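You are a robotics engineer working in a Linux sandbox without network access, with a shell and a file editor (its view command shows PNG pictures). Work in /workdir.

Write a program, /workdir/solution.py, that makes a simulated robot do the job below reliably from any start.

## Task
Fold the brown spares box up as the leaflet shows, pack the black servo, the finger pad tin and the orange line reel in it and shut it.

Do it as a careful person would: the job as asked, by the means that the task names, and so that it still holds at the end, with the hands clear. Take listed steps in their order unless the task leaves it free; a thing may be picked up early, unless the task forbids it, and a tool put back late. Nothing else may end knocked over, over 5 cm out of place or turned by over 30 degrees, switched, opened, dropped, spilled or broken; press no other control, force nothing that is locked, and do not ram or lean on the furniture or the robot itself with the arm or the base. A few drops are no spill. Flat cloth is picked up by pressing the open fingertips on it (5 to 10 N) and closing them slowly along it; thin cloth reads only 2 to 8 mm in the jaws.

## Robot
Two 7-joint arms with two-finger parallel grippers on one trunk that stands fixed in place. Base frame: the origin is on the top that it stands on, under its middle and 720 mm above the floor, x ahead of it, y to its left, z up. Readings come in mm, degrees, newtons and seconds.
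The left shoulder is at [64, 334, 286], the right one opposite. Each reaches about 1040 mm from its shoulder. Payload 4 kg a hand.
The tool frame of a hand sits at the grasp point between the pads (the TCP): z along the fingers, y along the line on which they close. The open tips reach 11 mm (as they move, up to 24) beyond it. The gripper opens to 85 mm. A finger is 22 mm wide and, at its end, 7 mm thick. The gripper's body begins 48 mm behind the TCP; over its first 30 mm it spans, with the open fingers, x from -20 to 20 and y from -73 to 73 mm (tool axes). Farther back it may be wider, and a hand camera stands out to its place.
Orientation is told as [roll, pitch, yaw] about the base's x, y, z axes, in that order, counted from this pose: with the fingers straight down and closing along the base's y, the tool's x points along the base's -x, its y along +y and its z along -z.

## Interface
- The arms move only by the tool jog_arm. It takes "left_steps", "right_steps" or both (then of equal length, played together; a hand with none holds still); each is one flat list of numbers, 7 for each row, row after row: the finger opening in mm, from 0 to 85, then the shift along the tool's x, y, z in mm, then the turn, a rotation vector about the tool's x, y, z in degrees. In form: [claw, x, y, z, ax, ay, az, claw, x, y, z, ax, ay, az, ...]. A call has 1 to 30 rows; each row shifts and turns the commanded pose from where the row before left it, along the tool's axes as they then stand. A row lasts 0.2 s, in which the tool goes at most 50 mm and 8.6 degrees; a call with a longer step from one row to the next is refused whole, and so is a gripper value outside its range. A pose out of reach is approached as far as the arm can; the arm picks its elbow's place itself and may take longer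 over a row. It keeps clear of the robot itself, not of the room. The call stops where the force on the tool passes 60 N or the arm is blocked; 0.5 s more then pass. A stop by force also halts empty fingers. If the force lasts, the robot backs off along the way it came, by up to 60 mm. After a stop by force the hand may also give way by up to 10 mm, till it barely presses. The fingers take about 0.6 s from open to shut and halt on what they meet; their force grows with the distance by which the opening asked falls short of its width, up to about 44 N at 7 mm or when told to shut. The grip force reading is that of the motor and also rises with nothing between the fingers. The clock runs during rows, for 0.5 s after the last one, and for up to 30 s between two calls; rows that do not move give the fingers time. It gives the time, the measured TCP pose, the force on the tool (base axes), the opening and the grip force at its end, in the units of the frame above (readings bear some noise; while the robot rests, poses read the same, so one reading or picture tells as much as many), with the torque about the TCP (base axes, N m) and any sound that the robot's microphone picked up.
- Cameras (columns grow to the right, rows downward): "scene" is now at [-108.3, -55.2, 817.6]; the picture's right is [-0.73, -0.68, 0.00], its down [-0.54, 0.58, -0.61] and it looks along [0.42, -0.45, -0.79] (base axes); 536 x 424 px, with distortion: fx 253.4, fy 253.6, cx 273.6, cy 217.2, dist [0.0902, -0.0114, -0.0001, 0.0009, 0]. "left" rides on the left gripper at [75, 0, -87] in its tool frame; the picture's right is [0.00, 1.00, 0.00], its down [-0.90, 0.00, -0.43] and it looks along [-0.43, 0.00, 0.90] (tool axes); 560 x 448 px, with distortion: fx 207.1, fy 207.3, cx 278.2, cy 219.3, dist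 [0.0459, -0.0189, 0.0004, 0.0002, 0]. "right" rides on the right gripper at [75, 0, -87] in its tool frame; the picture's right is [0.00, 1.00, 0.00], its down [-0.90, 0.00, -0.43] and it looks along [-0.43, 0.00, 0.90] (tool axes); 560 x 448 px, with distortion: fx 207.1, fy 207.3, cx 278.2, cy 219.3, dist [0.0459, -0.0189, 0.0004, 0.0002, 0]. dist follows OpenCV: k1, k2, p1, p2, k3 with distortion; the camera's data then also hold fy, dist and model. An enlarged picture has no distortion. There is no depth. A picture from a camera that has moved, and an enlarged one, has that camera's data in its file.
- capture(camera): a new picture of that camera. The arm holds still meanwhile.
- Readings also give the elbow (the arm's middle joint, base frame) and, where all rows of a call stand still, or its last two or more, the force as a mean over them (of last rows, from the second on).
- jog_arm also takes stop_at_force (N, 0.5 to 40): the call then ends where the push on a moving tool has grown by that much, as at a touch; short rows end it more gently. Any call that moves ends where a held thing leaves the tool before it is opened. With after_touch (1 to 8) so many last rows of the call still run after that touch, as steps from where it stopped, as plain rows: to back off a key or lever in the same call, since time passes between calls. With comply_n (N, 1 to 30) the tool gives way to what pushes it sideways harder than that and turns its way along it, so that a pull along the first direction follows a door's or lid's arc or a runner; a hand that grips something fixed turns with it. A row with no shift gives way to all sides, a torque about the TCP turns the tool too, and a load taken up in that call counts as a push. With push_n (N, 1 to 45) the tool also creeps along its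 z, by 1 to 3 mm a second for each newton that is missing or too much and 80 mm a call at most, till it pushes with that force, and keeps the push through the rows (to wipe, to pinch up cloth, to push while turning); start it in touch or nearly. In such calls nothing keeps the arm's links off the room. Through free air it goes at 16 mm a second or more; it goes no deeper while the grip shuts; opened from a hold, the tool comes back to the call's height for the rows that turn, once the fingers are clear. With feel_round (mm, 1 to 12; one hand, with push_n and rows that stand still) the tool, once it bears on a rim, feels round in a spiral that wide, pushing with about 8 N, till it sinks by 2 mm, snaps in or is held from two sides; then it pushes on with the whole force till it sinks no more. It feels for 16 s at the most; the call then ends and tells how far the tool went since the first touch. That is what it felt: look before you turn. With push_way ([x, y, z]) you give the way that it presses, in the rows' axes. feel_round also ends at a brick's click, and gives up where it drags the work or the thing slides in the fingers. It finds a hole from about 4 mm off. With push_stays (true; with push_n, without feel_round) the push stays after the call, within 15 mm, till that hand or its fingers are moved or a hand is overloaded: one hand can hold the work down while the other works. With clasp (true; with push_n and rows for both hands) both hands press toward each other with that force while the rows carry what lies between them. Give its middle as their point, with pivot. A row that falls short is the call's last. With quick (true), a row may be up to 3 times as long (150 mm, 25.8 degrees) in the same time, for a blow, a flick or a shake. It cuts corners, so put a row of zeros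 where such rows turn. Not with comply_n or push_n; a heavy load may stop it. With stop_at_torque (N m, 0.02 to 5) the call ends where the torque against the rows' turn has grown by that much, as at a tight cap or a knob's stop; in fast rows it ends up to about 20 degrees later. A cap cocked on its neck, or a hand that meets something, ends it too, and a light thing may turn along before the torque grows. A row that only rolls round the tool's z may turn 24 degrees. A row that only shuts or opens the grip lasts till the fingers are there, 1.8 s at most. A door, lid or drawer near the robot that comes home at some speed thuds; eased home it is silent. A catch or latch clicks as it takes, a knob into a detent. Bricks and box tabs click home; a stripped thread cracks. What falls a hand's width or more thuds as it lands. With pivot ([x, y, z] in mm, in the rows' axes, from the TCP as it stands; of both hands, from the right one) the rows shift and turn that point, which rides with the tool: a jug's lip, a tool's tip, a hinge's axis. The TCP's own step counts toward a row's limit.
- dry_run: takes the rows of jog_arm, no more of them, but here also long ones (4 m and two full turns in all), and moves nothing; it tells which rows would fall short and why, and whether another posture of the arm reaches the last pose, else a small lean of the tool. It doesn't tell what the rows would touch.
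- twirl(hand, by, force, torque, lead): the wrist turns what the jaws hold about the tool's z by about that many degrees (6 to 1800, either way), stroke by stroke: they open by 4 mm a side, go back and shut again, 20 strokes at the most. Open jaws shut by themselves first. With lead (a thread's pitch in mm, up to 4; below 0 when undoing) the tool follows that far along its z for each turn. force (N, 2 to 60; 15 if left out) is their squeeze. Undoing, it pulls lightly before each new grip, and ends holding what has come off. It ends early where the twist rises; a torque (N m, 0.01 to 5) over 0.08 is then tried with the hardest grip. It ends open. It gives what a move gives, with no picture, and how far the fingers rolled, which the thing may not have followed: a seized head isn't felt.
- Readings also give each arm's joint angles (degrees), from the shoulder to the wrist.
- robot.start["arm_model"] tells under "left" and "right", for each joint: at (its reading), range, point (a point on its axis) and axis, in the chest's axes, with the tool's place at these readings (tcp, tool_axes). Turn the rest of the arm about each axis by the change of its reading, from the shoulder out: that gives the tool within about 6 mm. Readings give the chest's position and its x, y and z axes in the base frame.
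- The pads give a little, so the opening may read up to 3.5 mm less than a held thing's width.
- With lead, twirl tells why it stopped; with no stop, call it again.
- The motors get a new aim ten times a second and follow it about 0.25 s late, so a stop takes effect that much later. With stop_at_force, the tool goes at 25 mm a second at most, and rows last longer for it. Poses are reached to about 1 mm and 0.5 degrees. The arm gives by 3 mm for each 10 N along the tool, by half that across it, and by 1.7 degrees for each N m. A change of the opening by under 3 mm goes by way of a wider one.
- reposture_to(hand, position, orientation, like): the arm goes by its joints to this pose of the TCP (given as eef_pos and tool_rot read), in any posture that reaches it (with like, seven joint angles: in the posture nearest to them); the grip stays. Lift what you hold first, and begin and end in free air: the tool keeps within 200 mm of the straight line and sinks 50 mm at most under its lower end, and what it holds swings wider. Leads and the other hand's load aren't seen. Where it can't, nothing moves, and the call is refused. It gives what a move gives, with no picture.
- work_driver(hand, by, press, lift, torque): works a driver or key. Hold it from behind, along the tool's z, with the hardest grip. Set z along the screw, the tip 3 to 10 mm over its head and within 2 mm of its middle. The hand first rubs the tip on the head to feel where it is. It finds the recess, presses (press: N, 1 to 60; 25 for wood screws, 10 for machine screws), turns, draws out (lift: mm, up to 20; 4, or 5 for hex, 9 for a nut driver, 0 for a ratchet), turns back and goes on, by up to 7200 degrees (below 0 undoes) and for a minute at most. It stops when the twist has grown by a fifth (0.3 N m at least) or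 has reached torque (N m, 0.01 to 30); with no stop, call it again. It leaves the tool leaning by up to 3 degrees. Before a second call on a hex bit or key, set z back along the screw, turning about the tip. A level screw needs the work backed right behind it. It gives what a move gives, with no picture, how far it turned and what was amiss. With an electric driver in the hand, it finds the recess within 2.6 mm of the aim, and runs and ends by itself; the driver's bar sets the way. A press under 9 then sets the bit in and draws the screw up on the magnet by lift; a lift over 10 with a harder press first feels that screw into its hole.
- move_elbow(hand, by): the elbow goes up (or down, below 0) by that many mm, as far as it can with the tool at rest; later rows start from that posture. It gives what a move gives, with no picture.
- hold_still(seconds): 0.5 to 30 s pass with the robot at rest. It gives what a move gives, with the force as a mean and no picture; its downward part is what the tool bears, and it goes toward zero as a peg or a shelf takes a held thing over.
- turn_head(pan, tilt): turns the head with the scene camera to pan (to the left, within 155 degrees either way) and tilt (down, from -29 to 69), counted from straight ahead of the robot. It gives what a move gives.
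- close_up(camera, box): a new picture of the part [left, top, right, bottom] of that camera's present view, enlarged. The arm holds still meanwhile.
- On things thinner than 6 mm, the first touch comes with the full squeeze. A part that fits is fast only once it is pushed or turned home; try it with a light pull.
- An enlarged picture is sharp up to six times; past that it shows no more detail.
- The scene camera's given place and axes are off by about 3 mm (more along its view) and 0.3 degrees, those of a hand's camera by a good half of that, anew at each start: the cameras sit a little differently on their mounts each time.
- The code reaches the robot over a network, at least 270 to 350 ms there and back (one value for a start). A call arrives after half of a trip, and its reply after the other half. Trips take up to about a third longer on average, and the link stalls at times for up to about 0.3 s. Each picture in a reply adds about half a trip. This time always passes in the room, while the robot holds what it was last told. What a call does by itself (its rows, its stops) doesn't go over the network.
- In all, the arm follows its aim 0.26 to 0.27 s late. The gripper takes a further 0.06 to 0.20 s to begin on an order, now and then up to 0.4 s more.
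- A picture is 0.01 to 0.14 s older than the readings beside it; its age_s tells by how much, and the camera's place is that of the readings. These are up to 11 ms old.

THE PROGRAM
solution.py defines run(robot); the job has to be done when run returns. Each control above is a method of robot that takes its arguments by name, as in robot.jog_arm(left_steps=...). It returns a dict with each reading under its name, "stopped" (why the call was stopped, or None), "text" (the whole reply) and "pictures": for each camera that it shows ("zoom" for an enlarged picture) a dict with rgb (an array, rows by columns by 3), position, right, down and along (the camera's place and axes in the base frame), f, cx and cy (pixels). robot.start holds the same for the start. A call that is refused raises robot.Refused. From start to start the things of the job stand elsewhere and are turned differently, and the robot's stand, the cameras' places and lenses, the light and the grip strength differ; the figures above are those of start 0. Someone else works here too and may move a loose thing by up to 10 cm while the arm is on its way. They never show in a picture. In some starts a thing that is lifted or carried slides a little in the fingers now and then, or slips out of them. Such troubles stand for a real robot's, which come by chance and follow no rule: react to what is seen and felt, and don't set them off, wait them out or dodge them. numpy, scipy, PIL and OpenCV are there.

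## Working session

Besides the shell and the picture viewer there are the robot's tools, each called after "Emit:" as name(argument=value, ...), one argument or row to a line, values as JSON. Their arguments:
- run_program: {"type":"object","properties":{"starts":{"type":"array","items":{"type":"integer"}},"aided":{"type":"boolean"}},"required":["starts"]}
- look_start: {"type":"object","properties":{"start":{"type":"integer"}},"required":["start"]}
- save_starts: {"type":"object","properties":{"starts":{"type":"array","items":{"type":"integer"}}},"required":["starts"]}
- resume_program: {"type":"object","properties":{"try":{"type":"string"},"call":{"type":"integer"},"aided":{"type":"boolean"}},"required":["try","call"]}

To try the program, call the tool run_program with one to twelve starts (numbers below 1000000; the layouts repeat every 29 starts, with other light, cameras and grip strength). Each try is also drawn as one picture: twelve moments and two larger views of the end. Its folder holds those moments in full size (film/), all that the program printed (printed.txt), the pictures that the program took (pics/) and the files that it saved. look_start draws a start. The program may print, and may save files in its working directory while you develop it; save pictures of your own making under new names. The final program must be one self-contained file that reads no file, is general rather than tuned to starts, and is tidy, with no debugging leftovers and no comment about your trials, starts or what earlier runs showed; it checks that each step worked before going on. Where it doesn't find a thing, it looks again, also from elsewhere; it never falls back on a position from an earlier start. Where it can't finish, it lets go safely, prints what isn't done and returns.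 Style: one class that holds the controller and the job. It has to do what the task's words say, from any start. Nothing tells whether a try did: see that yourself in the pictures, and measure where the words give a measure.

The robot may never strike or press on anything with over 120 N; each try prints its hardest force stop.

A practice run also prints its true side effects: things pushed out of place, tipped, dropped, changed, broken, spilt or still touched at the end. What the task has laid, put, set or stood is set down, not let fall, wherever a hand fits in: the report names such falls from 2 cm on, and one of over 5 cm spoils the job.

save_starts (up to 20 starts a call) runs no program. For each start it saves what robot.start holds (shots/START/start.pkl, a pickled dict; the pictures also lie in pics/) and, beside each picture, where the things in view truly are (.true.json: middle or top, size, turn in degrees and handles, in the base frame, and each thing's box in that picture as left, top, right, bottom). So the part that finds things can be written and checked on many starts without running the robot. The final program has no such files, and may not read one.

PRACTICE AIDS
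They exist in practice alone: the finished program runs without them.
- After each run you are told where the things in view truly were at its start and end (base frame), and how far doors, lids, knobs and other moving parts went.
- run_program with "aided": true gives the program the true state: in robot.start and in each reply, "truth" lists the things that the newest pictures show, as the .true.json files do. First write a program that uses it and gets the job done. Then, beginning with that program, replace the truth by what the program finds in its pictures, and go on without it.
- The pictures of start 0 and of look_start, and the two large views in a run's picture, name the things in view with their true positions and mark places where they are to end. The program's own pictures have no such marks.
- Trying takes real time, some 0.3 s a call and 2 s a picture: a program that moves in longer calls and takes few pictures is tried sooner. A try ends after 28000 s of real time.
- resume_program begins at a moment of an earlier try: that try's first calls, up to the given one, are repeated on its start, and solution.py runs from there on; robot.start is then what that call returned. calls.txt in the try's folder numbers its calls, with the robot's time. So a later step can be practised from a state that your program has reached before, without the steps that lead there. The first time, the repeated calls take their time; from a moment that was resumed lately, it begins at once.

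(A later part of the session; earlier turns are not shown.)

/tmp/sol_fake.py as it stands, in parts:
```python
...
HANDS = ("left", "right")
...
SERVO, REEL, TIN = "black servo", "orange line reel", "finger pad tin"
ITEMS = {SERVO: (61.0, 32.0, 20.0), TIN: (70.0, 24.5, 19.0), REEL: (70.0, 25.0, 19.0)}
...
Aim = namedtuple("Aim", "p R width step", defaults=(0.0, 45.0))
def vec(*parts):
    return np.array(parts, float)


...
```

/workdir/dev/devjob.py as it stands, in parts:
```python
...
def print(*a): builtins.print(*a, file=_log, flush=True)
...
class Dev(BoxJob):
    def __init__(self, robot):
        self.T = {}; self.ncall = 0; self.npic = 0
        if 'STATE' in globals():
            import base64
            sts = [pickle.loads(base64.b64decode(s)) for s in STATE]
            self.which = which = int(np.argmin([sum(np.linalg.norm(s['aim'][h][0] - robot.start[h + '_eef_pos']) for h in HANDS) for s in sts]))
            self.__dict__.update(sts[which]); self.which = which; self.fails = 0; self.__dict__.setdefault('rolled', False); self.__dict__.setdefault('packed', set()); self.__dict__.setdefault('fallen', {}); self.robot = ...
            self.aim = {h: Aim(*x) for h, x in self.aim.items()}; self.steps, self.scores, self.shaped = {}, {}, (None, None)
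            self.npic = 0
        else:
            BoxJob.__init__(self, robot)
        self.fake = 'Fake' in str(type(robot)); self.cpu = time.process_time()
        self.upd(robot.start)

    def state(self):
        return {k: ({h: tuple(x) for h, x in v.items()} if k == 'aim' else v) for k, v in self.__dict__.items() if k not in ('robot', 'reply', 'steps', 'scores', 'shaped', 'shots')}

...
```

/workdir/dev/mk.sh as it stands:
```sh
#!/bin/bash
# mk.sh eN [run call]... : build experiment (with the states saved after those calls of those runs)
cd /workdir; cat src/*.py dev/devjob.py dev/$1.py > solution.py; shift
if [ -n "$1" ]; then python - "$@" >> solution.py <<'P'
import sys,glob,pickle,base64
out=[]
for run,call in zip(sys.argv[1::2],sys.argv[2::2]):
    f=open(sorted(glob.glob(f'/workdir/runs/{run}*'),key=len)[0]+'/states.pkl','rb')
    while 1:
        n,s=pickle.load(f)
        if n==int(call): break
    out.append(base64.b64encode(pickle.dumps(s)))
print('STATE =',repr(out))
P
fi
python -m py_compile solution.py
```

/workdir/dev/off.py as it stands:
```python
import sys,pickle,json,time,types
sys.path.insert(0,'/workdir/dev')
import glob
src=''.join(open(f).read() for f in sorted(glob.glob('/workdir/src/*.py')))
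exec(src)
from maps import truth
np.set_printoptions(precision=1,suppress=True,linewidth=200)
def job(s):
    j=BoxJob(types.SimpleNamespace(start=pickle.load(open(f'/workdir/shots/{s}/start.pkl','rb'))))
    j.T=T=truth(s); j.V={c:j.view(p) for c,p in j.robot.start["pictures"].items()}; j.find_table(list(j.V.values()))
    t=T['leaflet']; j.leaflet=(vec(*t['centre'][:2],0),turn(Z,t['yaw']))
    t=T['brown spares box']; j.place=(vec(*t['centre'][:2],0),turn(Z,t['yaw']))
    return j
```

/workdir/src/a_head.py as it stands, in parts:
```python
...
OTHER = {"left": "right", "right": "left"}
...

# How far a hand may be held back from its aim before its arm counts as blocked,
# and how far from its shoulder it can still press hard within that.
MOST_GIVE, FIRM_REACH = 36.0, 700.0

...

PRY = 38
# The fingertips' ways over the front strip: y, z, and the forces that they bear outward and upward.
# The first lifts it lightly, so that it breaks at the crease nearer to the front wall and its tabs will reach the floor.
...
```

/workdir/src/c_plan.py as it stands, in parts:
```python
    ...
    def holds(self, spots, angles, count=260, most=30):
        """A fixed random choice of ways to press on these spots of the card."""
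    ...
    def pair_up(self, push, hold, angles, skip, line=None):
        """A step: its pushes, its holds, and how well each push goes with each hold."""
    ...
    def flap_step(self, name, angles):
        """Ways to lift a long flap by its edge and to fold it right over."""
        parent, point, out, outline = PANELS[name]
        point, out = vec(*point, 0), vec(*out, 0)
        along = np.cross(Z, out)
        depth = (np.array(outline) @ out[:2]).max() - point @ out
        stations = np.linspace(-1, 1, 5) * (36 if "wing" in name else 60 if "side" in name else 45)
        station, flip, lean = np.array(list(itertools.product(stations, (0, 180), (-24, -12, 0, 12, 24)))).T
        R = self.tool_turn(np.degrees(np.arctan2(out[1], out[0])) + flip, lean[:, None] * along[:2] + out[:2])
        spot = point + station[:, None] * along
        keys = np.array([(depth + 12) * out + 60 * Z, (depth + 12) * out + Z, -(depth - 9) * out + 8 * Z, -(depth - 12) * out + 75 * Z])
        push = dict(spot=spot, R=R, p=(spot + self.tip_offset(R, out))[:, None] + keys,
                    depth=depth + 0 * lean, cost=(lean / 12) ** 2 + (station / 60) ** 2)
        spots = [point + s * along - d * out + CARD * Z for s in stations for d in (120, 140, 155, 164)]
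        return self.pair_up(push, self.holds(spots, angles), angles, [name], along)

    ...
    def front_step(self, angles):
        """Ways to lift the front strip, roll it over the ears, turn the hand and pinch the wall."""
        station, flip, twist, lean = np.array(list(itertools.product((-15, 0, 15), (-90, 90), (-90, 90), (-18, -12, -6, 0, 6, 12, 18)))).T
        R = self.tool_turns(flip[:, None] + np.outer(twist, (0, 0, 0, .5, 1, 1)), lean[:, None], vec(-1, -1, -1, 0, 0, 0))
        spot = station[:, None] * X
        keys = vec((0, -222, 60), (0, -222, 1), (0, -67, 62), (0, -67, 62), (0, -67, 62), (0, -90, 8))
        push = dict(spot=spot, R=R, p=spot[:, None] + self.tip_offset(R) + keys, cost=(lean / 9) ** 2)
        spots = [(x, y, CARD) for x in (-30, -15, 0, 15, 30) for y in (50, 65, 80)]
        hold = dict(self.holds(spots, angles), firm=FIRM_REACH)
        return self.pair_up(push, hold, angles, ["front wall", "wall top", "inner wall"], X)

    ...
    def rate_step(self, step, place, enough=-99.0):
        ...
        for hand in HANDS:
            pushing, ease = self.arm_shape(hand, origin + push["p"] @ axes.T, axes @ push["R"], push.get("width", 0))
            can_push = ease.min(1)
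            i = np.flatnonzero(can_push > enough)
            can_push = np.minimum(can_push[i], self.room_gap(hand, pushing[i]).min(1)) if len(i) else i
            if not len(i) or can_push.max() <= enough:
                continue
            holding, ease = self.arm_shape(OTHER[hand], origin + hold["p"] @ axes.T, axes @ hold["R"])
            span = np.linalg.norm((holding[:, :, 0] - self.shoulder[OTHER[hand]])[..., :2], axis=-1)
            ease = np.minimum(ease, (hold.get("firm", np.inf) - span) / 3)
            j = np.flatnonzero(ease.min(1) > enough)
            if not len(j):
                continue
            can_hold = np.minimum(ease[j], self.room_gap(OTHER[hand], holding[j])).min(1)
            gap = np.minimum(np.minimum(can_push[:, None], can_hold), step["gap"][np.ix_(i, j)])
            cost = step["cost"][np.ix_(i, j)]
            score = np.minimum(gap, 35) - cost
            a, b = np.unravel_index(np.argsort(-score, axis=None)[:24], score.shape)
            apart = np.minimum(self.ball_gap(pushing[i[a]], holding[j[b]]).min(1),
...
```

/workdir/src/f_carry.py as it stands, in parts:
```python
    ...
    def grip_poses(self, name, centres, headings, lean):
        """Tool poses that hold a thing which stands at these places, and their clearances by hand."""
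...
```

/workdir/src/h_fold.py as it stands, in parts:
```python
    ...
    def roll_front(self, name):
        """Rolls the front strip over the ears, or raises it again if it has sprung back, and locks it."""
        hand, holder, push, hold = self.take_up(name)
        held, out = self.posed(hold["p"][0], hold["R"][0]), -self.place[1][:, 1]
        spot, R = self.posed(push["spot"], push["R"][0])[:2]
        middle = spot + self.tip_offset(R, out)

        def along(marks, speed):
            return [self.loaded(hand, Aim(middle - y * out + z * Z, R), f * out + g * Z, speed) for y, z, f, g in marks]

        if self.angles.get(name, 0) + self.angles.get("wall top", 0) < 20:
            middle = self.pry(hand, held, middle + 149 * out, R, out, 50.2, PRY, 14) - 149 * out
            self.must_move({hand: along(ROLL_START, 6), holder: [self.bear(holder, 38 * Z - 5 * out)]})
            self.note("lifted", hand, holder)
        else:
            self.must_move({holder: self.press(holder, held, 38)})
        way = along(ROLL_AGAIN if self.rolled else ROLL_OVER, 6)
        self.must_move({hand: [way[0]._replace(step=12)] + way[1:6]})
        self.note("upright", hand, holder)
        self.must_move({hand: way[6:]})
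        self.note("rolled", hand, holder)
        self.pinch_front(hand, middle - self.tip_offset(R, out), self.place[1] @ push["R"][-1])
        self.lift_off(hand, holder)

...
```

```bash
cd /workdir; python - <<'P'
s=open('src/a_head.py').read()
s=s.replace('''# How far a hand may be held back from its aim before its arm counts as blocked,
# and how far from its shoulder it can still press hard within that.
MOST_GIVE, FIRM_REACH = 36.0, 700.0''','''# How far a hand may be held back from its aim before its arm counts as blocked.
MOST_GIVE = 35.0''')
s=s.replace("PRY = 38\n","")
open('src/a_head.py','w').write(s)
s=open('src/h_fold.py').read()
s=s.replace("50.2, PRY, 14","50.2, 38, 14")
open('src/h_fold.py','w').write(s)
s=open('src/c_plan.py').read()
s=s.replace('''        hold = dict(self.holds(spots, angles), firm=FIRM_REACH)
        return self.pair_up(push, hold, angles''','''        return self.pair_up(push, self.holds(spots, angles), angles''')
s=s.replace('''            span = np.linalg.norm((holding[:, :, 0] - self.shoulder[OTHER[hand]])[..., :2], axis=-1)
            ease = np.minimum(ease, (hold.get("firm", np.inf) - span) / 3)
''','')
open('src/c_plan.py','w').write(s)
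P
cat /tmp/p.py; ls runs | grep 047 | tr '\n' ' '
bash dev/mk.sh e20; (python /tmp/p.py "[25]" > /tmp/p25.txt 2>&1 &)
```

```text
import sys,time; sys.path.insert(0,'/workdir/dev')
import os; os.environ['OMP_NUM_THREADS']='1'; os.environ['OPENBLAS_NUM_THREADS']='1'
from off import *
SH=lambda n: ''.join(w[0] for w in n.split()).upper()
for s in eval(sys.argv[1]):
    j=job(s); t=time.time(); out=f"{s}: {j.as_slide(j.place).round().astype(int).tolist()}"
    q,done=j.as_slide(j.place),[]
    plan=j.plan_work(q,[],12000); pickle.dump(plan,open(f'/tmp/plan{s}.pkl','wb'))
    for path,names in plan or []:
        q=path[-1]; least=min(j.score_at(n,q,done+names[:k]) for k,n in enumerate(names)); done+=names
        for k,n in enumerate(names):
            if n in('front wall','right side','left side'):
                st=j.step_for(n,done[:len(done)-len(names)+k]); pl=j.from_slide(q); _,h,a,b=j.rate_step(st,pl,0.0); o='left' if h=='right' else 'right'
                out+=f" r{np.linalg.norm((pl[0]+pl[1]@st['hold']['p'][b,0]-j.shoulder[o])[:2]):.0f}"
        out+=f" > {q.round().astype(int).tolist()}{','.join(map(SH,names))}({least:.0f})"
    print(out.replace(', ',','),'' if plan else 'FAIL',f"{time.time()-t:.0f}s",flush=True)
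047_start0 047_start1 047_start10 047_start15 047_start21 047_start22 047_start3 047_start9 
```

Emit:
run_program(
  starts=[3,15,22,0,9,13,19,26],
  aided=true,
)

```text
start 3: the program ran to its end; ended at 44 s after 7 calls; force stops 0; side effects: none; picture: runs/061_start3/film.png
truly, at the start (base frame, mm): brown spares box middle [233.0, 197.0, 2.0], turned -5.0 degrees; black servo middle [169.0, -198.0, 10.0], turned 165.0 degrees; brown spares box inside top [233.0, 199.0, 3.0], turned -5.0 degrees; finger pad tin middle [261.0, -74.0, 10.0], turned -125.0 degrees; orange line reel middle [399.0, -44.0, 10.0], turned 27.0 degrees; leaflet middle [490.0, 226.0, 133.0], turned -90.0 degrees; brown spares box right lid wing middle [359.0, 428.0, 2.0], turned to 0.0 degrees (shut 90.0, open 0.0); brown spares box right back ear middle [358.0, 308.0, 2.0], turned to 0.0 degrees (shut 90.0, open 0.0); brown spares box right front ear middle [338.0, 65.0, 2.0], turned to -0.0 degrees (shut 90.0, open 0.0); brown spares box right side middle [348.0, 187.0, 2.0], turned to 0.0 degrees (shut 90.0, open 0.0); brown spares box lid middle [253.0, 434.0, 2.0], turned to 0.0 degrees (shut 90.0, open 0.0); brown spares box back wall middle [243.0, 318.0, 2.0], turned to -0.0 degrees (shut 90.0, open 0.0); brown spares box inner wall middle [218.0, 21.0, 2.0], turned to 0.0 degrees (shut 90.0, open 0.0); brown spares box lid flap middle [262.0, 545.0, 2.0], turned to 0.0 degrees (shut 90.0, open 0.0); brown spares box wall top middle [220.0, 49.0, 2.0], turned to -0.0 degrees (shut 90.0, open 0.0); brown spares box front wall middle [223.0, 76.0, 2.0], turned to -0.0 degrees (shut 90.0, open 0.0)
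truly, at the end (base frame, mm): brown spares box middle [233.0, 197.0, 2.0], turned -5.0 degrees; black servo middle [169.0, -198.0, 10.0], turned 165.0 degrees; brown spares box inside top [233.0, 199.0, 3.0], turned -5.0 degrees; finger pad tin middle [261.0, -74.0, 10.0], turned -125.0 degrees; orange line reel middle [399.0, -44.0, 10.0], turned 27.0 degrees; brown spares box inner wall middle [218.0, 21.0, 2.0], turned to 0.0 degrees (shut 90.0, open 0.0); brown spares box wall top middle [220.0, 49.0, 2.0], turned to -0.0 degrees (shut 90.0, open 0.0); brown spares box front wall middle [223.0, 76.0, 2.0], turned to -0.0 degrees (shut 90.0, open 0.0); brown spares box right front ear middle [338.0, 65.0, 2.0], turned to -0.0 degrees (shut 90.0, open 0.0); brown spares box left front ear middle [107.0, 85.0, 2.0], turned to -0.0 degrees (shut 90.0, open 0.0); brown spares box right side middle [348.0, 187.0, 2.0], turned to 0.0 degrees (shut 90.0, open 0.0); brown spares box left side middle [117.0, 207.0, 2.0], turned to 0.0 degrees (shut 90.0, open 0.0); leaflet middle [490.0, 226.0, 133.0], turned -90.0 degrees; brown spares box back wall middle [243.0, 318.0, 2.0], turned to -0.0 degrees (shut 90.0, open 0.0); brown spares box right back ear middle [358.0, 308.0, 2.0], turned to 0.0 degrees (shut 90.0, open 0.0); brown spares box left back ear middle [127.0, 327.0, 2.0], turned to 0.0 degrees (shut 90.0, open 0.0)
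truly, parts that move: brown spares box right lid wing turns from 90 (shut) to 0 (open) degrees: 0 at the start, 0 to 0 on the way, 0 at the end; brown spares box right back ear turns from 90 (shut) to 0 (open) degrees: 0 at the start, 0 to 0 on the way, 0 at the end; brown spares box right front ear turns from 90 (shut) to 0 (open) degrees: -0 at the start, -0 to -0 on the way, -0 at the end; brown spares box right side turns from 90 (shut) to 0 (open) degrees: 0 at the start, 0 to 0 on the way, 0 at the end; brown spares box lid turns from 90 (shut) to 0 (open) degrees: 0 at the start, 0 to 0 on the way, 0 at the end; brown spares box back wall turns from 90 (shut) to 0 (open) degrees: -0 at the start, -0 to -0 on the way, -0 at the end; brown spares box inner wall turns from 90 (shut) to 0 (open) degrees: 0 at the start, 0 to 0 on the way, 0 at the end; brown spares box lid flap turns from 90 (shut) to 0 (open) degrees: 0 at the start, 0 to 0 on the way, 0 at the end
end 43.5 [] setbacks 0

start 15: the program ran to its end; ended at 51 s after 9 calls; force stops 0; side effects: none; picture: runs/061_start15/film.png
truly, at the start (base frame, mm): brown spares box middle [242.0, -196.0, 2.0], turned 78.0 degrees; black servo middle [244.0, -458.0, 10.0], turned -44.0 degrees; brown spares box inside top [240.0, -196.0, 3.0], turned 78.0 degrees; finger pad tin middle [419.0, -571.0, 10.0], turned 59.0 degrees; orange line reel middle [443.0, -476.0, 10.0], turned 94.0 degrees; leaflet middle [425.0, 27.0, 133.0], turned -45.0 degrees; brown spares box right front ear middle [386.0, -108.0, 2.0], turned to -0.0 degrees (shut 90.0, open 0.0); brown spares box right side middle [266.0, -82.0, 2.0], turned to 0.0 degrees (shut 90.0, open 0.0); brown spares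 box inner wall middle [415.0, -233.0, 2.0], turned to 0.0 degrees (shut 90.0, open 0.0); brown spares box wall top middle [388.0, -227.0, 2.0], turned to -0.0 degrees (shut 90.0, open 0.0); brown spares box left front ear middle [337.0, -335.0, 2.0], turned to -0.0 degrees (shut 90.0, open 0.0); brown spares box front wall middle [360.0, -221.0, 2.0], turned to -0.0 degrees (shut 90.0, open 0.0); brown spares box right back ear middle [148.0, -57.0, 2.0], turned to 0.0 degrees (shut 90.0, open 0.0); brown spares box left side middle [218.0, -310.0, 2.0], turned to 0.0 degrees (shut 90.0, open 0.0); brown spares box back wall middle [123.0, -171.0, 2.0], turned to -0.0 degrees (shut 90.0, open 0.0); brown spares box right lid wing middle [29.0, -42.0, 2.0], turned to 0.0 degrees (shut 90.0, open 0.0)
truly, at the end (base frame, mm): brown spares box middle [242.0, -196.0, 2.0], turned 78.0 degrees; black servo middle [244.0, -458.0, 10.0], turned -44.0 degrees; brown spares box inside top [240.0, -196.0, 3.0], turned 78.0 degrees; finger pad tin middle [419.0, -571.0, 10.0], turned 59.0 degrees; orange line reel middle [443.0, -476.0, 10.0], turned 94.0 degrees; brown spares box left side middle [218.0, -310.0, 2.0], turned to 0.0 degrees (shut 90.0, open 0.0); brown spares box left front ear middle [337.0, -335.0, 2.0], turned to -0.0 degrees (shut 90.0, open 0.0); brown spares box left back ear middle [100.0, -284.0, 2.0], turned to 0.0 degrees (shut 90.0, open 0.0); brown spares box front wall middle [360.0, -221.0, 2.0], turned to -0.0 degrees (shut 90.0, open 0.0); brown spares box wall top middle [388.0, -227.0, 2.0], turned to -0.0 degrees (shut 90.0, open 0.0); leaflet middle [425.0, 27.0, 133.0], turned -45.0 degrees; brown spares box inner wall middle [415.0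, -233.0, 2.0], turned to 0.0 degrees (shut 90.0, open 0.0); brown spares box back wall middle [123.0, -171.0, 2.0], turned to -0.0 degrees (shut 90.0, open 0.0); brown spares box left lid wing middle [-16.0, -249.0, 2.0], turned to 0.0 degrees (shut 90.0, open 0.0); brown spares box right front ear middle [386.0, -108.0, 2.0], turned to -0.0 degrees (shut 90.0, open 0.0); brown spares box right side middle [266.0, -82.0, 2.0], turned to 0.0 degrees (shut 90.0, open 0.0)
truly, parts that move: brown spares box right front ear turns from 90 (shut) to 0 (open) degrees: -0 at the start, -0 to -0 on the way, -0 at the end; brown spares box right side turns from 90 (shut) to 0 (open) degrees: 0 at the start, 0 to 0 on the way, 0 at the end; brown spares box inner wall turns from 90 (shut) to 0 (open) degrees: 0 at the start, 0 to 0 on the way, 0 at the end; brown spares box wall top turns from 90 (shut) to 0 (open) degrees: -0 at the start, -0 to -0 on the way, -0 at the end; brown spares box left front ear turns from 90 (shut) to 0 (open) degrees: -0 at the start, -0 to -0 on the way, -0 at the end; brown spares box front wall turns from 90 (shut) to 0 (open) degrees: -0 at the start, -0 to -0 on the way, -0 at the end; brown spares box right back ear turns from 90 (shut) to 0 (open) degrees: 0 at the start, 0 to 0 on the way, 0 at the end; brown spares box left side turns from 90 (shut) to 0 (open) degrees: 0 at the start, 0 to 0 on the way, 0 at the end
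end 50.8 [] setbacks 0

start 22: the program ran to its end; ended at 47 s after 7 calls; force stops 0; side effects: none; picture: runs/061_start22/film.png
truly, at the start (base frame, mm): brown spares box middle [302.0, -366.0, 2.0], turned 64.0 degrees; black servo middle [438.0, -623.0, 10.0], turned 22.0 degrees; brown spares box inside top [300.0, -366.0, 3.0], turned 64.0 degrees; finger pad tin middle [540.0, -514.0, 10.0], turned -79.0 degrees; orange line reel middle [651.0, -454.0, 10.0], turned 101.0 degrees; brown spares box right front ear middle [463.0, -317.0, 2.0], turned to -0.0 degrees (shut 90.0, open 0.0); leaflet middle [569.0, -141.0, 133.0], turned -48.0 degrees; brown spares box wall top middle [436.0, -433.0, 2.0], turned to -0.0 degrees (shut 90.0, open 0.0); brown spares box inner wall middle [460.0, -445.0, 2.0], turned to 0.0 degrees (shut 90.0, open 0.0); brown spares box front wall middle [411.0, -420.0, 2.0], turned to -0.0 degrees (shut 90.0, open 0.0); brown spares box right side middle [354.0, -262.0, 2.0], turned to 0.0 degrees (shut 90.0, open 0.0); brown spares box left front ear middle [360.0, -525.0, 2.0], turned to -0.0 degrees (shut 90.0, open 0.0); brown spares box left side middle [250.0, -470.0, 2.0], turned to 0.0 degrees (shut 90.0, open 0.0); brown spares box right back ear middle [245.0, -209.0, 2.0], turned to 0.0 degrees (shut 90.0, open 0.0); brown spares box back wall middle [193.0, -312.0, 2.0], turned to -0.0 degrees (shut 90.0, open 0.0); tape roll middle [330.0, 259.0, 562.0], turned -45.0 degrees
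truly, at the end (base frame, mm): brown spares box middle [302.0, -366.0, 2.0], turned 64.0 degrees; black servo middle [438.0, -623.0, 10.0], turned 22.0 degrees; brown spares box inside top [300.0, -366.0, 3.0], turned 64.0 degrees; finger pad tin middle [540.0, -514.0, 10.0], turned -79.0 degrees; orange line reel middle [651.0, -454.0, 10.0], turned 101.0 degrees; brown spares box left front ear middle [360.0, -525.0, 2.0], turned to -0.0 degrees (shut 90.0, open 0.0); brown spares box inner wall middle [460.0, -445.0, 2.0], turned to 0.0 degrees (shut 90.0, open 0.0); brown spares box wall top middle [436.0, -433.0, 2.0], turned to -0.0 degrees (shut 90.0, open 0.0); brown spares box front wall middle [411.0, -420.0, 2.0], turned to -0.0 degrees (shut 90.0, open 0.0); brown spares box left side middle [250.0, -470.0, 2.0], turned to 0.0 degrees (shut 90.0, open 0.0); leaflet middle [569.0, -141.0, 133.0], turned -48.0 degrees; brown spares box right front ear middle [463.0, -317.0, 2.0], turned to -0.0 degrees (shut 90.0, open 0.0); brown spares box left back ear middle [142.0, -417.0, 2.0], turned to 0.0 degrees (shut 90.0, open 0.0); brown spares box right side middle [354.0, -262.0, 2.0], turned to 0.0 degrees (shut 90.0, open 0.0); brown spares box back wall middle [193.0, -312.0, 2.0], turned to -0.0 degrees (shut 90.0, open 0.0); brown spares box right back ear middle [245.0, -209.0, 2.0], turned to 0.0 degrees (shut 90.0, open 0.0)
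truly, parts that move: brown spares box right front ear turns from 90 (shut) to 0 (open) degrees: -0 at the start, -0 to -0 on the way, -0 at the end; brown spares box wall top turns from 90 (shut) to 0 (open) degrees: -0 at the start, -0 to -0 on the way, -0 at the end; brown spares box inner wall turns from 90 (shut) to 0 (open) degrees: 0 at the start, 0 to 0 on the way, 0 at the end; brown spares box front wall turns from 90 (shut) to 0 (open) degrees: -0 at the start, -0 to -0 on the way, -0 at the end; brown spares box right side turns from 90 (shut) to 0 (open) degrees: 0 at the start, 0 to 0 on the way, 0 at the end; brown spares box left front ear turns from 90 (shut) to 0 (open) degrees: -0 at the start, -0 to -0 on the way, -0 at the end; brown spares box left side turns from 90 (shut) to 0 (open) degrees: 0 at the start, 0 to 0 on the way, 0 at the end; brown spares box right back ear turns from 90 (shut) to 0 (open) degrees: 0 at the start, 0 to 0 on the way, 0 at the end
end 46.5 [] setbacks 0

start 0: the program ran to its end; ended at 47 s after 8 calls; force stops 0; side effects: none; picture: runs/061_start0/film.png
truly, at the start (base frame, mm): brown spares box middle [274.0, -395.0, 2.0], turned 76.0 degrees; black servo middle [477.0, -571.0, 10.0], turned -32.0 degrees; brown spares box inside top [272.0, -394.0, 3.0], turned 76.0 degrees; finger pad tin middle [426.0, -644.0, 10.0], turned 170.0 degrees; orange line reel middle [608.0, -422.0, 10.0], turned 155.0 degrees; leaflet middle [529.0, -107.0, 133.0], turned -44.0 degrees; brown spares box left side middle [247.0, -507.0, 2.0], turned to 0.0 degrees (shut 90.0, open 0.0); brown spares box left front ear middle [366.0, -536.0, 2.0], turned to -0.0 degrees (shut 90.0, open 0.0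); brown spares box right side middle [301.0, -282.0, 2.0], turned to 0.0 degrees (shut 90.0, open 0.0); brown spares box left back ear middle [130.0, -479.0, 2.0], turned to 0.0 degrees (shut 90.0, open 0.0); brown spares box right front ear middle [420.0, -311.0, 2.0], turned to -0.0 degrees (shut 90.0, open 0.0); brown spares box right back ear middle [184.0, -253.0, 2.0], turned to 0.0 degrees (shut 90.0, open 0.0)
truly, at the end (base frame, mm): brown spares box middle [274.0, -395.0, 2.0], turned 76.0 degrees; black servo middle [477.0, -571.0, 10.0], turned -32.0 degrees; brown spares box inside top [272.0, -394.0, 3.0], turned 76.0 degrees; finger pad tin middle [426.0, -644.0, 10.0], turned 170.0 degrees; orange line reel middle [608.0, -422.0, 10.0], turned 155.0 degrees; brown spares box left front ear middle [366.0, -536.0, 2.0], turned to -0.0 degrees (shut 90.0, open 0.0); brown spares box inner wall middle [446.0, -436.0, 2.0], turned to 0.0 degrees (shut 90.0, open 0.0); brown spares box wall top middle [419.0, -430.0, 2.0], turned to -0.0 degrees (shut 90.0, open 0.0); brown spares box front wall middle [392.0, -423.0, 2.0], turned to -0.0 degrees (shut 90.0, open 0.0); brown spares box left side middle [247.0, -507.0, 2.0], turned to 0.0 degrees (shut 90.0, open 0.0); brown spares box right front ear middle [420.0, -311.0, 2.0], turned to -0.0 degrees (shut 90.0, open 0.0); leaflet middle [529.0, -107.0, 133.0], turned -44.0 degrees; brown spares box right side middle [301.0, -282.0, 2.0], turned to 0.0 degrees (shut 90.0, open 0.0); brown spares box back wall middle [156.0, -366.0, 2.0], turned to -0.0 degrees (shut 90.0, open 0.0); brown spares box right back ear middle [184.0, -253.0, 2.0], turned to 0.0 degrees (shut 90.0, open 0.0)
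truly, parts that move: brown spares box left side turns from 90 (shut) to 0 (open) degrees: 0 at the start, 0 to 0 on the way, 0 at the end; brown spares box left front ear turns from 90 (shut) to 0 (open) degrees: -0 at the start, -0 to -0 on the way, -0 at the end; brown spares box right side turns from 90 (shut) to 0 (open) degrees: 0 at the start, 0 to 0 on the way, 0 at the end; brown spares box left back ear turns from 90 (shut) to 0 (open) degrees: 0 at the start, 0 to 0 on the way, 0 at the end; brown spares box right front ear turns from 90 (shut) to 0 (open) degrees: -0 at the start, -0 to -0 on the way, -0 at the end; brown spares box right back ear turns from 90 (shut) to 0 (open) degrees: 0 at the start, 0 to 0 on the way, 0 at the end; brown spares box wall top turns from 90 (shut) to 0 (open) degrees: -0 at the start, -0 to -0 on the way, -0 at the end; brown spares box inner wall turns from 90 (shut) to 0 (open) degrees: 0 at the start, 0 to 0 on the way, 0 at the end
end 47.1 [] setbacks 0

start 9: the program ran to its end; ended at 52 s after 9 calls; force stops 0; side effects: none; picture: runs/061_start9/film.png
truly, at the start (base frame, mm): brown spares box middle [156.0, 147.0, 2.0], turned 4.0 degrees; black servo middle [157.0, -128.0, 10.0], turned 74.0 degrees; brown spares box inside top [156.0, 148.0, 3.0], turned 4.0 degrees; finger pad tin middle [223.0, -304.0, 10.0], turned 34.0 degrees; orange line reel middle [295.0, -130.0, 10.0], turned -84.0 degrees; leaflet middle [506.0, 189.0, 133.0], turned -93.0 degrees; brown spares box right front ear middle [280.0, 32.0, 2.0], turned to -0.0 degrees (shut 90.0, open 0.0); brown spares box right side middle [272.0, 154.0, 2.0], turned to 0.0 degrees (shut 90.0, open 0.0); brown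 spares box front wall middle [164.0, 26.0, 2.0], turned to -0.0 degrees (shut 90.0, open 0.0); brown spares box wall top middle [166.0, -2.0, 2.0], turned to -0.0 degrees (shut 90.0, open 0.0); brown spares box inner wall middle [167.0, -30.0, 2.0], turned to 0.0 degrees (shut 90.0, open 0.0); brown spares box right back ear middle [264.0, 274.0, 2.0], turned to 0.0 degrees (shut 90.0, open 0.0); brown spares box back wall middle [149.0, 268.0, 2.0], turned to -0.0 degrees (shut 90.0, open 0.0); brown spares box left front ear middle [48.0, 17.0, 2.0], turned to -0.0 degrees (shut 90.0, open 0.0); brown spares box left side middle [40.0, 139.0, 2.0], turned to 0.0 degrees (shut 90.0, open 0.0)
truly, at the end (base frame, mm): brown spares box middle [156.0, 147.0, 2.0], turned 4.0 degrees; black servo middle [157.0, -128.0, 10.0], turned 74.0 degrees; brown spares box inside top [156.0, 148.0, 3.0], turned 4.0 degrees; finger pad tin middle [223.0, -304.0, 10.0], turned 34.0 degrees; orange line reel middle [295.0, -130.0, 10.0], turned -84.0 degrees; brown spares box inner wall middle [167.0, -30.0, 2.0], turned to 0.0 degrees (shut 90.0, open 0.0); brown spares box wall top middle [166.0, -2.0, 2.0], turned to -0.0 degrees (shut 90.0, open 0.0); brown spares box front wall middle [164.0, 26.0, 2.0], turned to -0.0 degrees (shut 90.0, open 0.0); brown spares box left front ear middle [48.0, 17.0, 2.0], turned to -0.0 degrees (shut 90.0, open 0.0); brown spares box right front ear middle [280.0, 32.0, 2.0], turned to -0.0 degrees (shut 90.0, open 0.0); brown spares box left side middle [40.0, 139.0, 2.0], turned to 0.0 degrees (shut 90.0, open 0.0); brown spares box right side middle [272.0, 154.0, 2.0], turned to 0.0 degrees (shut 90.0, open 0.0); brown spares box back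 wall middle [149.0, 268.0, 2.0], turned to -0.0 degrees (shut 90.0, open 0.0); brown spares box left back ear middle [33.0, 260.0, 2.0], turned to 0.0 degrees (shut 90.0, open 0.0); brown spares box right back ear middle [264.0, 274.0, 2.0], turned to 0.0 degrees (shut 90.0, open 0.0)
truly, parts that move: brown spares box right front ear turns from 90 (shut) to 0 (open) degrees: -0 at the start, -0 to -0 on the way, -0 at the end; brown spares box right side turns from 90 (shut) to 0 (open) degrees: 0 at the start, 0 to 0 on the way, 0 at the end; brown spares box front wall turns from 90 (shut) to 0 (open) degrees: -0 at the start, -0 to -0 on the way, -0 at the end; brown spares box wall top turns from 90 (shut) to 0 (open) degrees: -0 at the start, -0 to -0 on the way, -0 at the end; brown spares box inner wall turns from 90 (shut) to 0 (open) degrees: 0 at the start, 0 to 0 on the way, 0 at the end; brown spares box right back ear turns from 90 (shut) to 0 (open) degrees: 0 at the start, 0 to 0 on the way, 0 at the end; brown spares box back wall turns from 90 (shut) to 0 (open) degrees: -0 at the start, -0 to -0 on the way, -0 at the end; brown spares box left front ear turns from 90 (shut) to 0 (open) degrees: -0 at the start, -0 to -0 on the way, -0 at the end
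end 51.5 [] setbacks 0

start 13: the program ran to its end; ended at 111 s after 17 calls; force stops 0; side effects: none; picture: runs/061_start13/film.png
truly, at the start (base frame, mm): brown spares box middle [192.0, 140.0, 2.0], turned -19.0 degrees; black servo middle [44.0, -211.0, 10.0], turned -23.0 degrees; brown spares box inside top [193.0, 142.0, 3.0], turned -19.0 degrees; finger pad tin middle [143.0, -237.0, 10.0], turned 167.0 degrees; orange line reel middle [378.0, -135.0, 10.0], turned -105.0 degrees; leaflet middle [509.0, 190.0, 133.0], turned -90.0 degrees; brown spares box right side middle [302.0, 103.0, 2.0], turned to 0.0 degrees (shut 90.0, open 0.0); brown spares box right back ear middle [341.0, 217.0, 2.0], turned to 0.0 degrees (shut 90.0, open 0.0); brown spares box right front ear middle [263.0, -13.0, 2.0], turned to -0.0 degrees (shut 90.0, open 0.0); brown spares box right lid wing middle [371.0, 334.0, 2.0], turned to 0.0 degrees (shut 90.0, open 0.0); brown spares box back wall middle [232.0, 255.0, 2.0], turned to -0.0 degrees (shut 90.0, open 0.0); brown spares box front wall middle [153.0, 26.0, 2.0], turned to -0.0 degrees (shut 90.0, open 0.0); brown spares box wall top middle [144.0, -1.0, 2.0], turned to -0.0 degrees (shut 90.0, open 0.0)
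truly, at the end (base frame, mm): brown spares box middle [192.0, 140.0, 2.0], turned -19.0 degrees; black servo middle [44.0, -211.0, 10.0], turned -23.0 degrees; brown spares box inside top [193.0, 142.0, 3.0], turned -19.0 degrees; finger pad tin middle [143.0, -237.0, 10.0], turned 167.0 degrees; orange line reel middle [378.0, -135.0, 10.0], turned -105.0 degrees; brown spares box lid flap middle [305.0, 470.0, 2.0], turned to 0.0 degrees (shut 90.0, open 0.0); brown spares box lid middle [269.0, 365.0, 2.0], turned to 0.0 degrees (shut 90.0, open 0.0); brown spares box right lid wing middle [371.0, 334.0, 2.0], turned to 0.0 degrees (shut 90.0, open 0.0); brown spares box left lid wing middle [170.0, 402.0, 2.0], turned to 0.0 degrees (shut 90.0, open 0.0); brown spares box back wall middle [232.0, 255.0, 2.0], turned to -0.0 degrees (shut 90.0, open 0.0); brown spares box right back ear middle [341.0, 217.0, 2.0], turned to 0.0 degrees (shut 90.0, open 0.0); leaflet middle [509.0, 190.0, 133.0], turned -90.0 degrees; brown spares box left back ear middle [122.0, 292.0, 2.0], turned to 0.0 degrees (shut 90.0, open 0.0); brown spares box right side middle [302.0, 103.0, 2.0], turned to 0.0 degrees (shut 90.0, open 0.0); brown spares box left side middle [82.0, 178.0, 2.0], turned to 0.0 degrees (shut 90.0, open 0.0); brown spares box right front ear middle [263.0, -13.0, 2.0], turned to -0.0 degrees (shut 90.0, open 0.0)
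truly, parts that move: brown spares box right side turns from 90 (shut) to 0 (open) degrees: 0 at the start, 0 to 0 on the way, 0 at the end; brown spares box right back ear turns from 90 (shut) to 0 (open) degrees: 0 at the start, 0 to 0 on the way, 0 at the end; brown spares box right front ear turns from 90 (shut) to 0 (open) degrees: -0 at the start, -0 to -0 on the way, -0 at the end; brown spares box right lid wing turns from 90 (shut) to 0 (open) degrees: 0 at the start, 0 to 0 on the way, 0 at the end; brown spares box back wall turns from 90 (shut) to 0 (open) degrees: -0 at the start, -0 to -0 on the way, -0 at the end; brown spares box front wall turns from 90 (shut) to 0 (open) degrees: -0 at the start, -0 to -0 on the way, -0 at the end; brown spares box wall top turns from 90 (shut) to 0 (open) degrees: -0 at the start, -0 to -0 on the way, -0 at the end; brown spares box lid flap turns from 90 (shut) to 0 (open) degrees: 0 at the start, 0 to 0 on the way, 0 at the end
end 110.7 [] setbacks 4

start 19: the program ran to its end; ended at 42 s after 6 calls; force stops 0; side effects: none; picture: runs/061_start19/film.png
truly, at the start (base frame, mm): brown spares box middle [306.0, -405.0, 2.0], turned 77.0 degrees; black servo middle [506.0, -663.0, 10.0], turned -108.0 degrees; brown spares box inside top [304.0, -405.0, 3.0], turned 77.0 degrees; finger pad tin middle [600.0, -481.0, 10.0], turned -133.0 degrees; orange line reel middle [431.0, -624.0, 10.0], turned 166.0 degrees; leaflet middle [534.0, -159.0, 133.0], turned -54.0 degrees; brown spares box right front ear middle [451.0, -319.0, 2.0], turned to -0.0 degrees (shut 90.0, open 0.0); brown spares box inner wall middle [478.0, -444.0, 2.0], turned to 0.0 degrees (shut 90.0, open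 0.0); brown spares box wall top middle [452.0, -438.0, 2.0], turned to -0.0 degrees (shut 90.0, open 0.0); brown spares box front wall middle [424.0, -432.0, 2.0], turned to -0.0 degrees (shut 90.0, open 0.0); brown spares box right side middle [331.0, -292.0, 2.0], turned to 0.0 degrees (shut 90.0, open 0.0); brown spares box left front ear middle [400.0, -545.0, 2.0], turned to -0.0 degrees (shut 90.0, open 0.0); brown spares box right back ear middle [213.0, -266.0, 2.0], turned to 0.0 degrees (shut 90.0, open 0.0); brown spares box left side middle [281.0, -519.0, 2.0], turned to 0.0 degrees (shut 90.0, open 0.0); brown spares box back wall middle [188.0, -379.0, 2.0], turned to -0.0 degrees (shut 90.0, open 0.0); brown spares box right lid wing middle [94.0, -249.0, 2.0], turned to 0.0 degrees (shut 90.0, open 0.0)
truly, at the end (base frame, mm): brown spares box middle [306.0, -405.0, 2.0], turned 77.0 degrees; black servo middle [506.0, -663.0, 10.0], turned -108.0 degrees; brown spares box inside top [304.0, -405.0, 3.0], turned 77.0 degrees; finger pad tin middle [600.0, -481.0, 10.0], turned -133.0 degrees; orange line reel middle [431.0, -624.0, 10.0], turned 166.0 degrees; brown spares box left front ear middle [400.0, -545.0, 2.0], turned to -0.0 degrees (shut 90.0, open 0.0); brown spares box inner wall middle [478.0, -444.0, 2.0], turned to 0.0 degrees (shut 90.0, open 0.0); brown spares box wall top middle [452.0, -438.0, 2.0], turned to -0.0 degrees (shut 90.0, open 0.0); brown spares box left side middle [281.0, -519.0, 2.0], turned to 0.0 degrees (shut 90.0, open 0.0); brown spares box front wall middle [424.0, -432.0, 2.0], turned to -0.0 degrees (shut 90.0, open 0.0); brown spares box right front ear middle [451.0, -319.0, 2.0], turned to -0.0 degrees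 (shut 90.0, open 0.0); leaflet middle [534.0, -159.0, 133.0], turned -54.0 degrees; brown spares box right side middle [331.0, -292.0, 2.0], turned to 0.0 degrees (shut 90.0, open 0.0); brown spares box back wall middle [188.0, -379.0, 2.0], turned to -0.0 degrees (shut 90.0, open 0.0); brown spares box right back ear middle [213.0, -266.0, 2.0], turned to 0.0 degrees (shut 90.0, open 0.0); brown spares box left lid wing middle [48.0, -457.0, 2.0], turned to 0.0 degrees (shut 90.0, open 0.0)
truly, parts that move: brown spares box right front ear turns from 90 (shut) to 0 (open) degrees: -0 at the start, -0 to -0 on the way, -0 at the end; brown spares box inner wall turns from 90 (shut) to 0 (open) degrees: 0 at the start, 0 to 0 on the way, 0 at the end; brown spares box wall top turns from 90 (shut) to 0 (open) degrees: -0 at the start, -0 to -0 on the way, -0 at the end; brown spares box front wall turns from 90 (shut) to 0 (open) degrees: -0 at the start, -0 to -0 on the way, -0 at the end; brown spares box right side turns from 90 (shut) to 0 (open) degrees: 0 at the start, 0 to 0 on the way, 0 at the end; brown spares box left front ear turns from 90 (shut) to 0 (open) degrees: -0 at the start, -0 to -0 on the way, -0 at the end; brown spares box right back ear turns from 90 (shut) to 0 (open) degrees: 0 at the start, 0 to 0 on the way, 0 at the end; brown spares box left side turns from 90 (shut) to 0 (open) degrees: 0 at the start, 0 to 0 on the way, 0 at the end
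end 42.0 [] setbacks 0

start 26: the program ran to its end; ended at 81 s after 21 calls; force stops 0; side effects: none; picture: runs/061_start26/film.png
truly, at the start (base frame, mm): brown spares box middle [306.0, -320.0, 2.0], turned 54.0 degrees; black servo middle [420.0, -565.0, 10.0], turned -48.0 degrees; brown spares box inside top [305.0, -319.0, 3.0], turned 54.0 degrees; finger pad tin middle [281.0, -540.0, 10.0], turned -85.0 degrees; orange line reel middle [494.0, -511.0, 10.0], turned 144.0 degrees; leaflet middle [470.0, -71.0, 133.0], turned -45.0 degrees; brown spares box right front ear middle [473.0, -297.0, 2.0], turned to -0.0 degrees (shut 90.0, open 0.0); brown spares box inner wall middle [450.0, -423.0, 2.0], turned to 0.0 degrees (shut 90.0, open 0.0); brown spares box wall top middle [427.0, -407.0, 2.0], turned to -0.0 degrees (shut 90.0, open 0.0); brown spares box front wall middle [405.0, -390.0, 2.0], turned to -0.0 degrees (shut 90.0, open 0.0); brown spares box right side middle [374.0, -225.0, 2.0], turned to 0.0 degrees (shut 90.0, open 0.0); brown spares box left front ear middle [338.0, -485.0, 2.0], turned to -0.0 degrees (shut 90.0, open 0.0); brown spares box left side middle [238.0, -414.0, 2.0], turned to 0.0 degrees (shut 90.0, open 0.0); brown spares box right back ear middle [276.0, -155.0, 2.0], turned to 0.0 degrees (shut 90.0, open 0.0); brown spares box back wall middle [208.0, -249.0, 2.0], turned to -0.0 degrees (shut 90.0, open 0.0); brown spares box left back ear middle [141.0, -343.0, 2.0], turned to 0.0 degrees (shut 90.0, open 0.0)
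truly, at the end (base frame, mm): brown spares box middle [306.0, -320.0, 2.0], turned 54.0 degrees; black servo middle [420.0, -565.0, 10.0], turned -48.0 degrees; brown spares box inside top [305.0, -319.0, 3.0], turned 54.0 degrees; finger pad tin middle [281.0, -540.0, 10.0], turned -85.0 degrees; orange line reel middle [494.0, -511.0, 10.0], turned 144.0 degrees; brown spares box left front ear middle [338.0, -485.0, 2.0], turned to -0.0 degrees (shut 90.0, open 0.0); brown spares box inner wall middle [450.0, -423.0, 2.0], turned to 0.0 degrees (shut 90.0, open 0.0); brown spares box wall top middle [427.0, -407.0, 2.0], turned to -0.0 degrees (shut 90.0, open 0.0); brown spares box front wall middle [405.0, -390.0, 2.0], turned to -0.0 degrees (shut 90.0, open 0.0); brown spares box left side middle [238.0, -414.0, 2.0], turned to 0.0 degrees (shut 90.0, open 0.0); leaflet middle [470.0, -71.0, 133.0], turned -45.0 degrees; brown spares box right front ear middle [473.0, -297.0, 2.0], turned to -0.0 degrees (shut 90.0, open 0.0); brown spares box right lid wing middle [173.0, -93.0, 2.0], turned to 0.0 degrees (shut 90.0, open 0.0); brown spares box right back ear middle [276.0, -155.0, 2.0], turned to 0.0 degrees (shut 90.0, open 0.0); brown spares box lid middle [114.0, -181.0, 2.0], turned to 0.0 degrees (shut 90.0, open 0.0); brown spares box right side middle [374.0, -225.0, 2.0], turned to 0.0 degrees (shut 90.0, open 0.0)
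truly, parts that move: brown spares box right front ear turns from 90 (shut) to 0 (open) degrees: -0 at the start, -0 to -0 on the way, -0 at the end; brown spares box inner wall turns from 90 (shut) to 0 (open) degrees: 0 at the start, 0 to 0 on the way, 0 at the end; brown spares box wall top turns from 90 (shut) to 0 (open) degrees: -0 at the start, -0 to -0 on the way, -0 at the end; brown spares box front wall turns from 90 (shut) to 0 (open) degrees: -0 at the start, -0 to -0 on the way, -0 at the end; brown spares box right side turns from 90 (shut) to 0 (open) degrees: 0 at the start, 0 to 0 on the way, 0 at the end; brown spares box left front ear turns from 90 (shut) to 0 (open) degrees: -0 at the start, -0 to -0 on the way, -0 at the end; brown spares box left side turns from 90 (shut) to 0 (open) degrees: 0 at the start, 0 to 0 on the way, 0 at the end; brown spares box right back ear turns from 90 (shut) to 0 (open) degrees: 0 at the start, 0 to 0 on the way, 0 at the end
end 80.5 [] setbacks 0
```

```bash
cd /workdir; tail -8 runs/061_start3/log.txt; cat runs/061_start13/log.txt | cut -c1-200; cat runs/061_start26/log.txt | cut -c1-200| head; cat /tmp/p25.txt
```

```text
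              **{hand + "_steps": [float(x) for row, _ in part for x in row] for hand, part in parts.items()})
              ^^^^^^^^^^^^^^^^^^^^^^^^^^^^^^^^^^^^^^^^^^^^^^^^^^^^^^^^^^^^^^^^^^^^^^^^^^^^^^^^^^^^^^^^^^^^^^^^
  File "solution.py", line 1794, in call
    with open('states.pkl', 'ab') as f: pickle.dump((self.ncall, self.state()), f)
                                        ~~~~~~~~~~~^^^^^^^^^^^^^^^^^^^^^^^^^^^^^^^
_pickle.PicklingError: Can't pickle <class '<run_path>.Aim'>: import of module '<run_path>' failed

END 43.5 cpu 77 [] 
  elbow right 58 -69.1 -35.2
3 4.8 survey [218.  221.  -18.8] [508.5 189.    0. ] {'BS': array([  40., -210.]), 'FPT': array([ 140., -230.]), 'OLR': array([ 368., -126.])}
   leaflet error [-0.5 -1. ] 0.0
3 PLAN [187, 105, -19]LS,RS,RFE,RBE [244, 124, 2]LFE,LBE,FW,LF [244, 279, -3]RLW,LLW,BW,lid cpu 51
3 5 CARRY black servo [  40. -210.] 80
   -> False
3 5 CARRY black servo [  40. -210.] 80
   -> False
3 5 CARRY black servo [  40. -210.] 80
   -> False
   in park < clear_way < slide_to
3 5   . setback: no free spot was found for the black servo: |  
7 37   box [219.5 220.  -18.9] moved 1.8 err [-0.2 -0.6] 0.1 
7 PLAN [187, 105, -19]LS,RS,RFE,RBE [352, -127, 43]LFE,LBE,FW,RLW,LLW,LF,BW,lid cpu 79
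7 37 CARRY black servo [  40. -210.] 69
   -> False
7 37 CARRY black servo [  40. -210.] 80
   -> False
   in park < clear_way < slide_to
7 37   . setback: no free spot was found for the black servo: |  
11 66   box [219.5 220.  -18.9] moved 0.0 err [-0.2 -0.6] 0.1 
11 PLAN [187, 105, -19]LS,RS,RFE,RBE [352, -127, 43]LFE,LBE,FW,RLW,LLW,LF,BW,lid cpu 97
11 66 CARRY black servo [  40. -210.] 69
   -> False
11 66 CARRY black servo [  40. -210.] 80
   -> False
   in park < clear_way < slide_to
11 66   . setback: no free spot was found for the black servo: |  
15 87   box [219.5 220.  -18.9] moved 0.0 err [-0.2 -0.6] 0.1 
15 PLAN [187, 105, -19]LS,RS,RFE,RBE [352, -127, 43]LFE,LBE,FW,RLW,LLW,LF,BW,lid cpu 112
15 87 CARRY black servo [  40. -210.] 69
   -> False
15 87 CARRY black servo [  40. -210.] 80
   -> False
   in park < clear_way < slide_to
15 87   . setback: no free spot was found for the black servo: |  
Not finished, as too many setbacks. Not folded: right side, left side, right front ear, left front ear, right back ear, left back ear, front wall, right lid wing, left lid wing, lid flap, back wall, l
END 110.7 cpu 113 [] 
  elbow right 49 -50.1 -25.4
16 39.2 survey [ 235.  -272.    54.2] [477.5 -68.5   0. ] {'BS': array([ 416., -574.]), 'OLR': array([ 488., -498.]), 'FPT': array([ 284., -538.])}
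   leaflet error [7.5 2.5] -2.2
16 PLAN [249, -336, 54]RS,LS,RFE,LFE,RBE [392, -364, 65]LBE,FW,RLW,LLW,LF,BW [372, -328, 59]lid cpu 59
16 39 CARRY black servo [ 416. -574.] 50
18 72   black servo [ 421.5 -563.     0. ] 315 err [1.5 2. ] 3 tilt 0
20 76   black servo [ 422.5 -566.     0. ] -44 err [ 2.5 -1. ] 4 tilt 0
Traceback (most recent call last):
  File "solution.py", line 1930, in run
    j.run()
25: [55,-89,-1] FAIL 78s
```

```bash
cd /workdir; python - <<'P'
s=open('dev/devjob.py').read()
s=s.replace("if k == 'aim' else v) for k, v","if k == 'aim' else (*v[:2], tuple(v[2])) if k == 'carrying' and v else v) for k, v")
s=s.replace("self.steps, self.scores, self.shaped = {}, {}, (None, None)","self.steps, self.scores, self.shaped = {}, {}, (None, None); self.carrying = self.carrying and (*self.carrying[:2], Aim(*self.carrying[2]))")
open('dev/devjob.py','w').write(s)
P
cat > /tmp/t2.py <<'P'
import sys; sys.path.insert(0,'/workdir/dev')
from off import *
for s in range(29):
    j=job(s); out=''
    for n in ITEMS:
        if n in j.T: j.items[n]=(vec(*j.T[n]['centre'][:2],0),j.T[n]['yaw'])
    for n in list(j.items):
        c,yaw=j.items[n]; hs=yaw+np.arange(0,360,180 if n==SERVO else 20); best={}
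        for lean in (0,15,-15,30,-30):
            g=j.grip_poses(n,c,hs,lean)[2]
            for h in HANDS: best[h,lean]=g[h].max()
        k=max(best,key=best.get)
        if best[k]<20: out+=f" {n} {c[:2]} {yaw} best {k} {best[k]:.0f};"
    print(s,len(j.items),out)
P
python /tmp/t2.py; cat dev/fake.py
```

```text
0 3 
1 3 
2 3 
3 3 
4 3 
5 3 
6 3 
7 3 
8 3 
9 3 
10 3 
11 3 
12 3 
13 3  black servo [  44. -211.] -23.0 best ('left', 0) 6;
14 3 
15 3 
16 3 
17 3 
18 3 
19 3 
20 3 
21 3 
22 3 
23 3 
24 3 
25 3  black servo [  -1. -428.] -11.0 best ('right', 30) -29;
26 3 
27 3 
28 3 
"""kinematic fake robot for dry tests: python dev/fake.py START"""
import os; os.environ['OMP_NUM_THREADS']=os.environ['OPENBLAS_NUM_THREADS']='1'
import sys,pickle,json,os,copy,numpy as np
sys.path.insert(0,'/workdir/dev')
from maps import truth
from scipy.spatial.transform import Rotation as Rot
DOWN=np.diag([-1.,1,-1])
class Fake:
    class Refused(Exception): pass
    def __init__(s,n):
        s.start=pickle.load(open(f'/workdir/shots/{n}/start.pkl','rb')); T=truth(n); s.start['truth']=list(T.values()); s.r=dict(s.start); s.r.pop('truth'); s.job=None
    def jog_arm(s,**a):
        s.r=dict(s.r)
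        for h in ('left','right'):
            if h+'_steps' in a:
                rows=np.array(a[h+'_steps']).reshape(-1,7); assert len(rows)<=30
                p=np.array(s.r[h+'_eef_pos'],float); R=Rot.from_euler('xyz',s.r[h+'_tool_rot'],degrees=True).as_matrix()@DOWN
                for r in rows:
                    assert np.linalg.norm(r[1:4])<=50 and np.linalg.norm(r[4:])<=8.6 and 0<=r[0]<=85,r
                    p=p+R@r[1:4]; R=R@Rot.from_rotvec(np.radians(r[4:])).as_matrix()
                s.r[h+'_eef_pos']=list(p); s.r[h+'_tool_rot']=list(Rot.from_matrix(R@DOWN).as_euler('xyz',degrees=True)); s.r[h+'_gripper_width']=r[0]
        s.r['time']+=.9+.2*len(rows); return s.r
    def __getattr__(s,n): return lambda **a:s.r
if __name__=='__main__':
  os.environ['OMP_NUM_THREADS']='1'
  for n in eval(sys.argv[1]):
    os.makedirs(f'/tmp/fake{n}',exist_ok=True); os.chdir(f'/tmp/fake{n}'); g={}; exec(open(os.environ.get('SOL','/workdir/solution.py')).read(),g)
    F=Fake(n)
    if 'STATE' in g:
        import base64; st=pickle.loads(base64.b64decode(g['STATE'][0]))
        for h,(p,R,*_) in st['aim'].items():
            for d in (F.r,F.start): d[h+'_eef_pos']=list(p); d[h+'_tool_rot']=list(Rot.from_matrix(R@DOWN).as_euler('xyz',degrees=True))
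    print('==',n,end=' '); g['run'](F); sys.stdout.flush()
```

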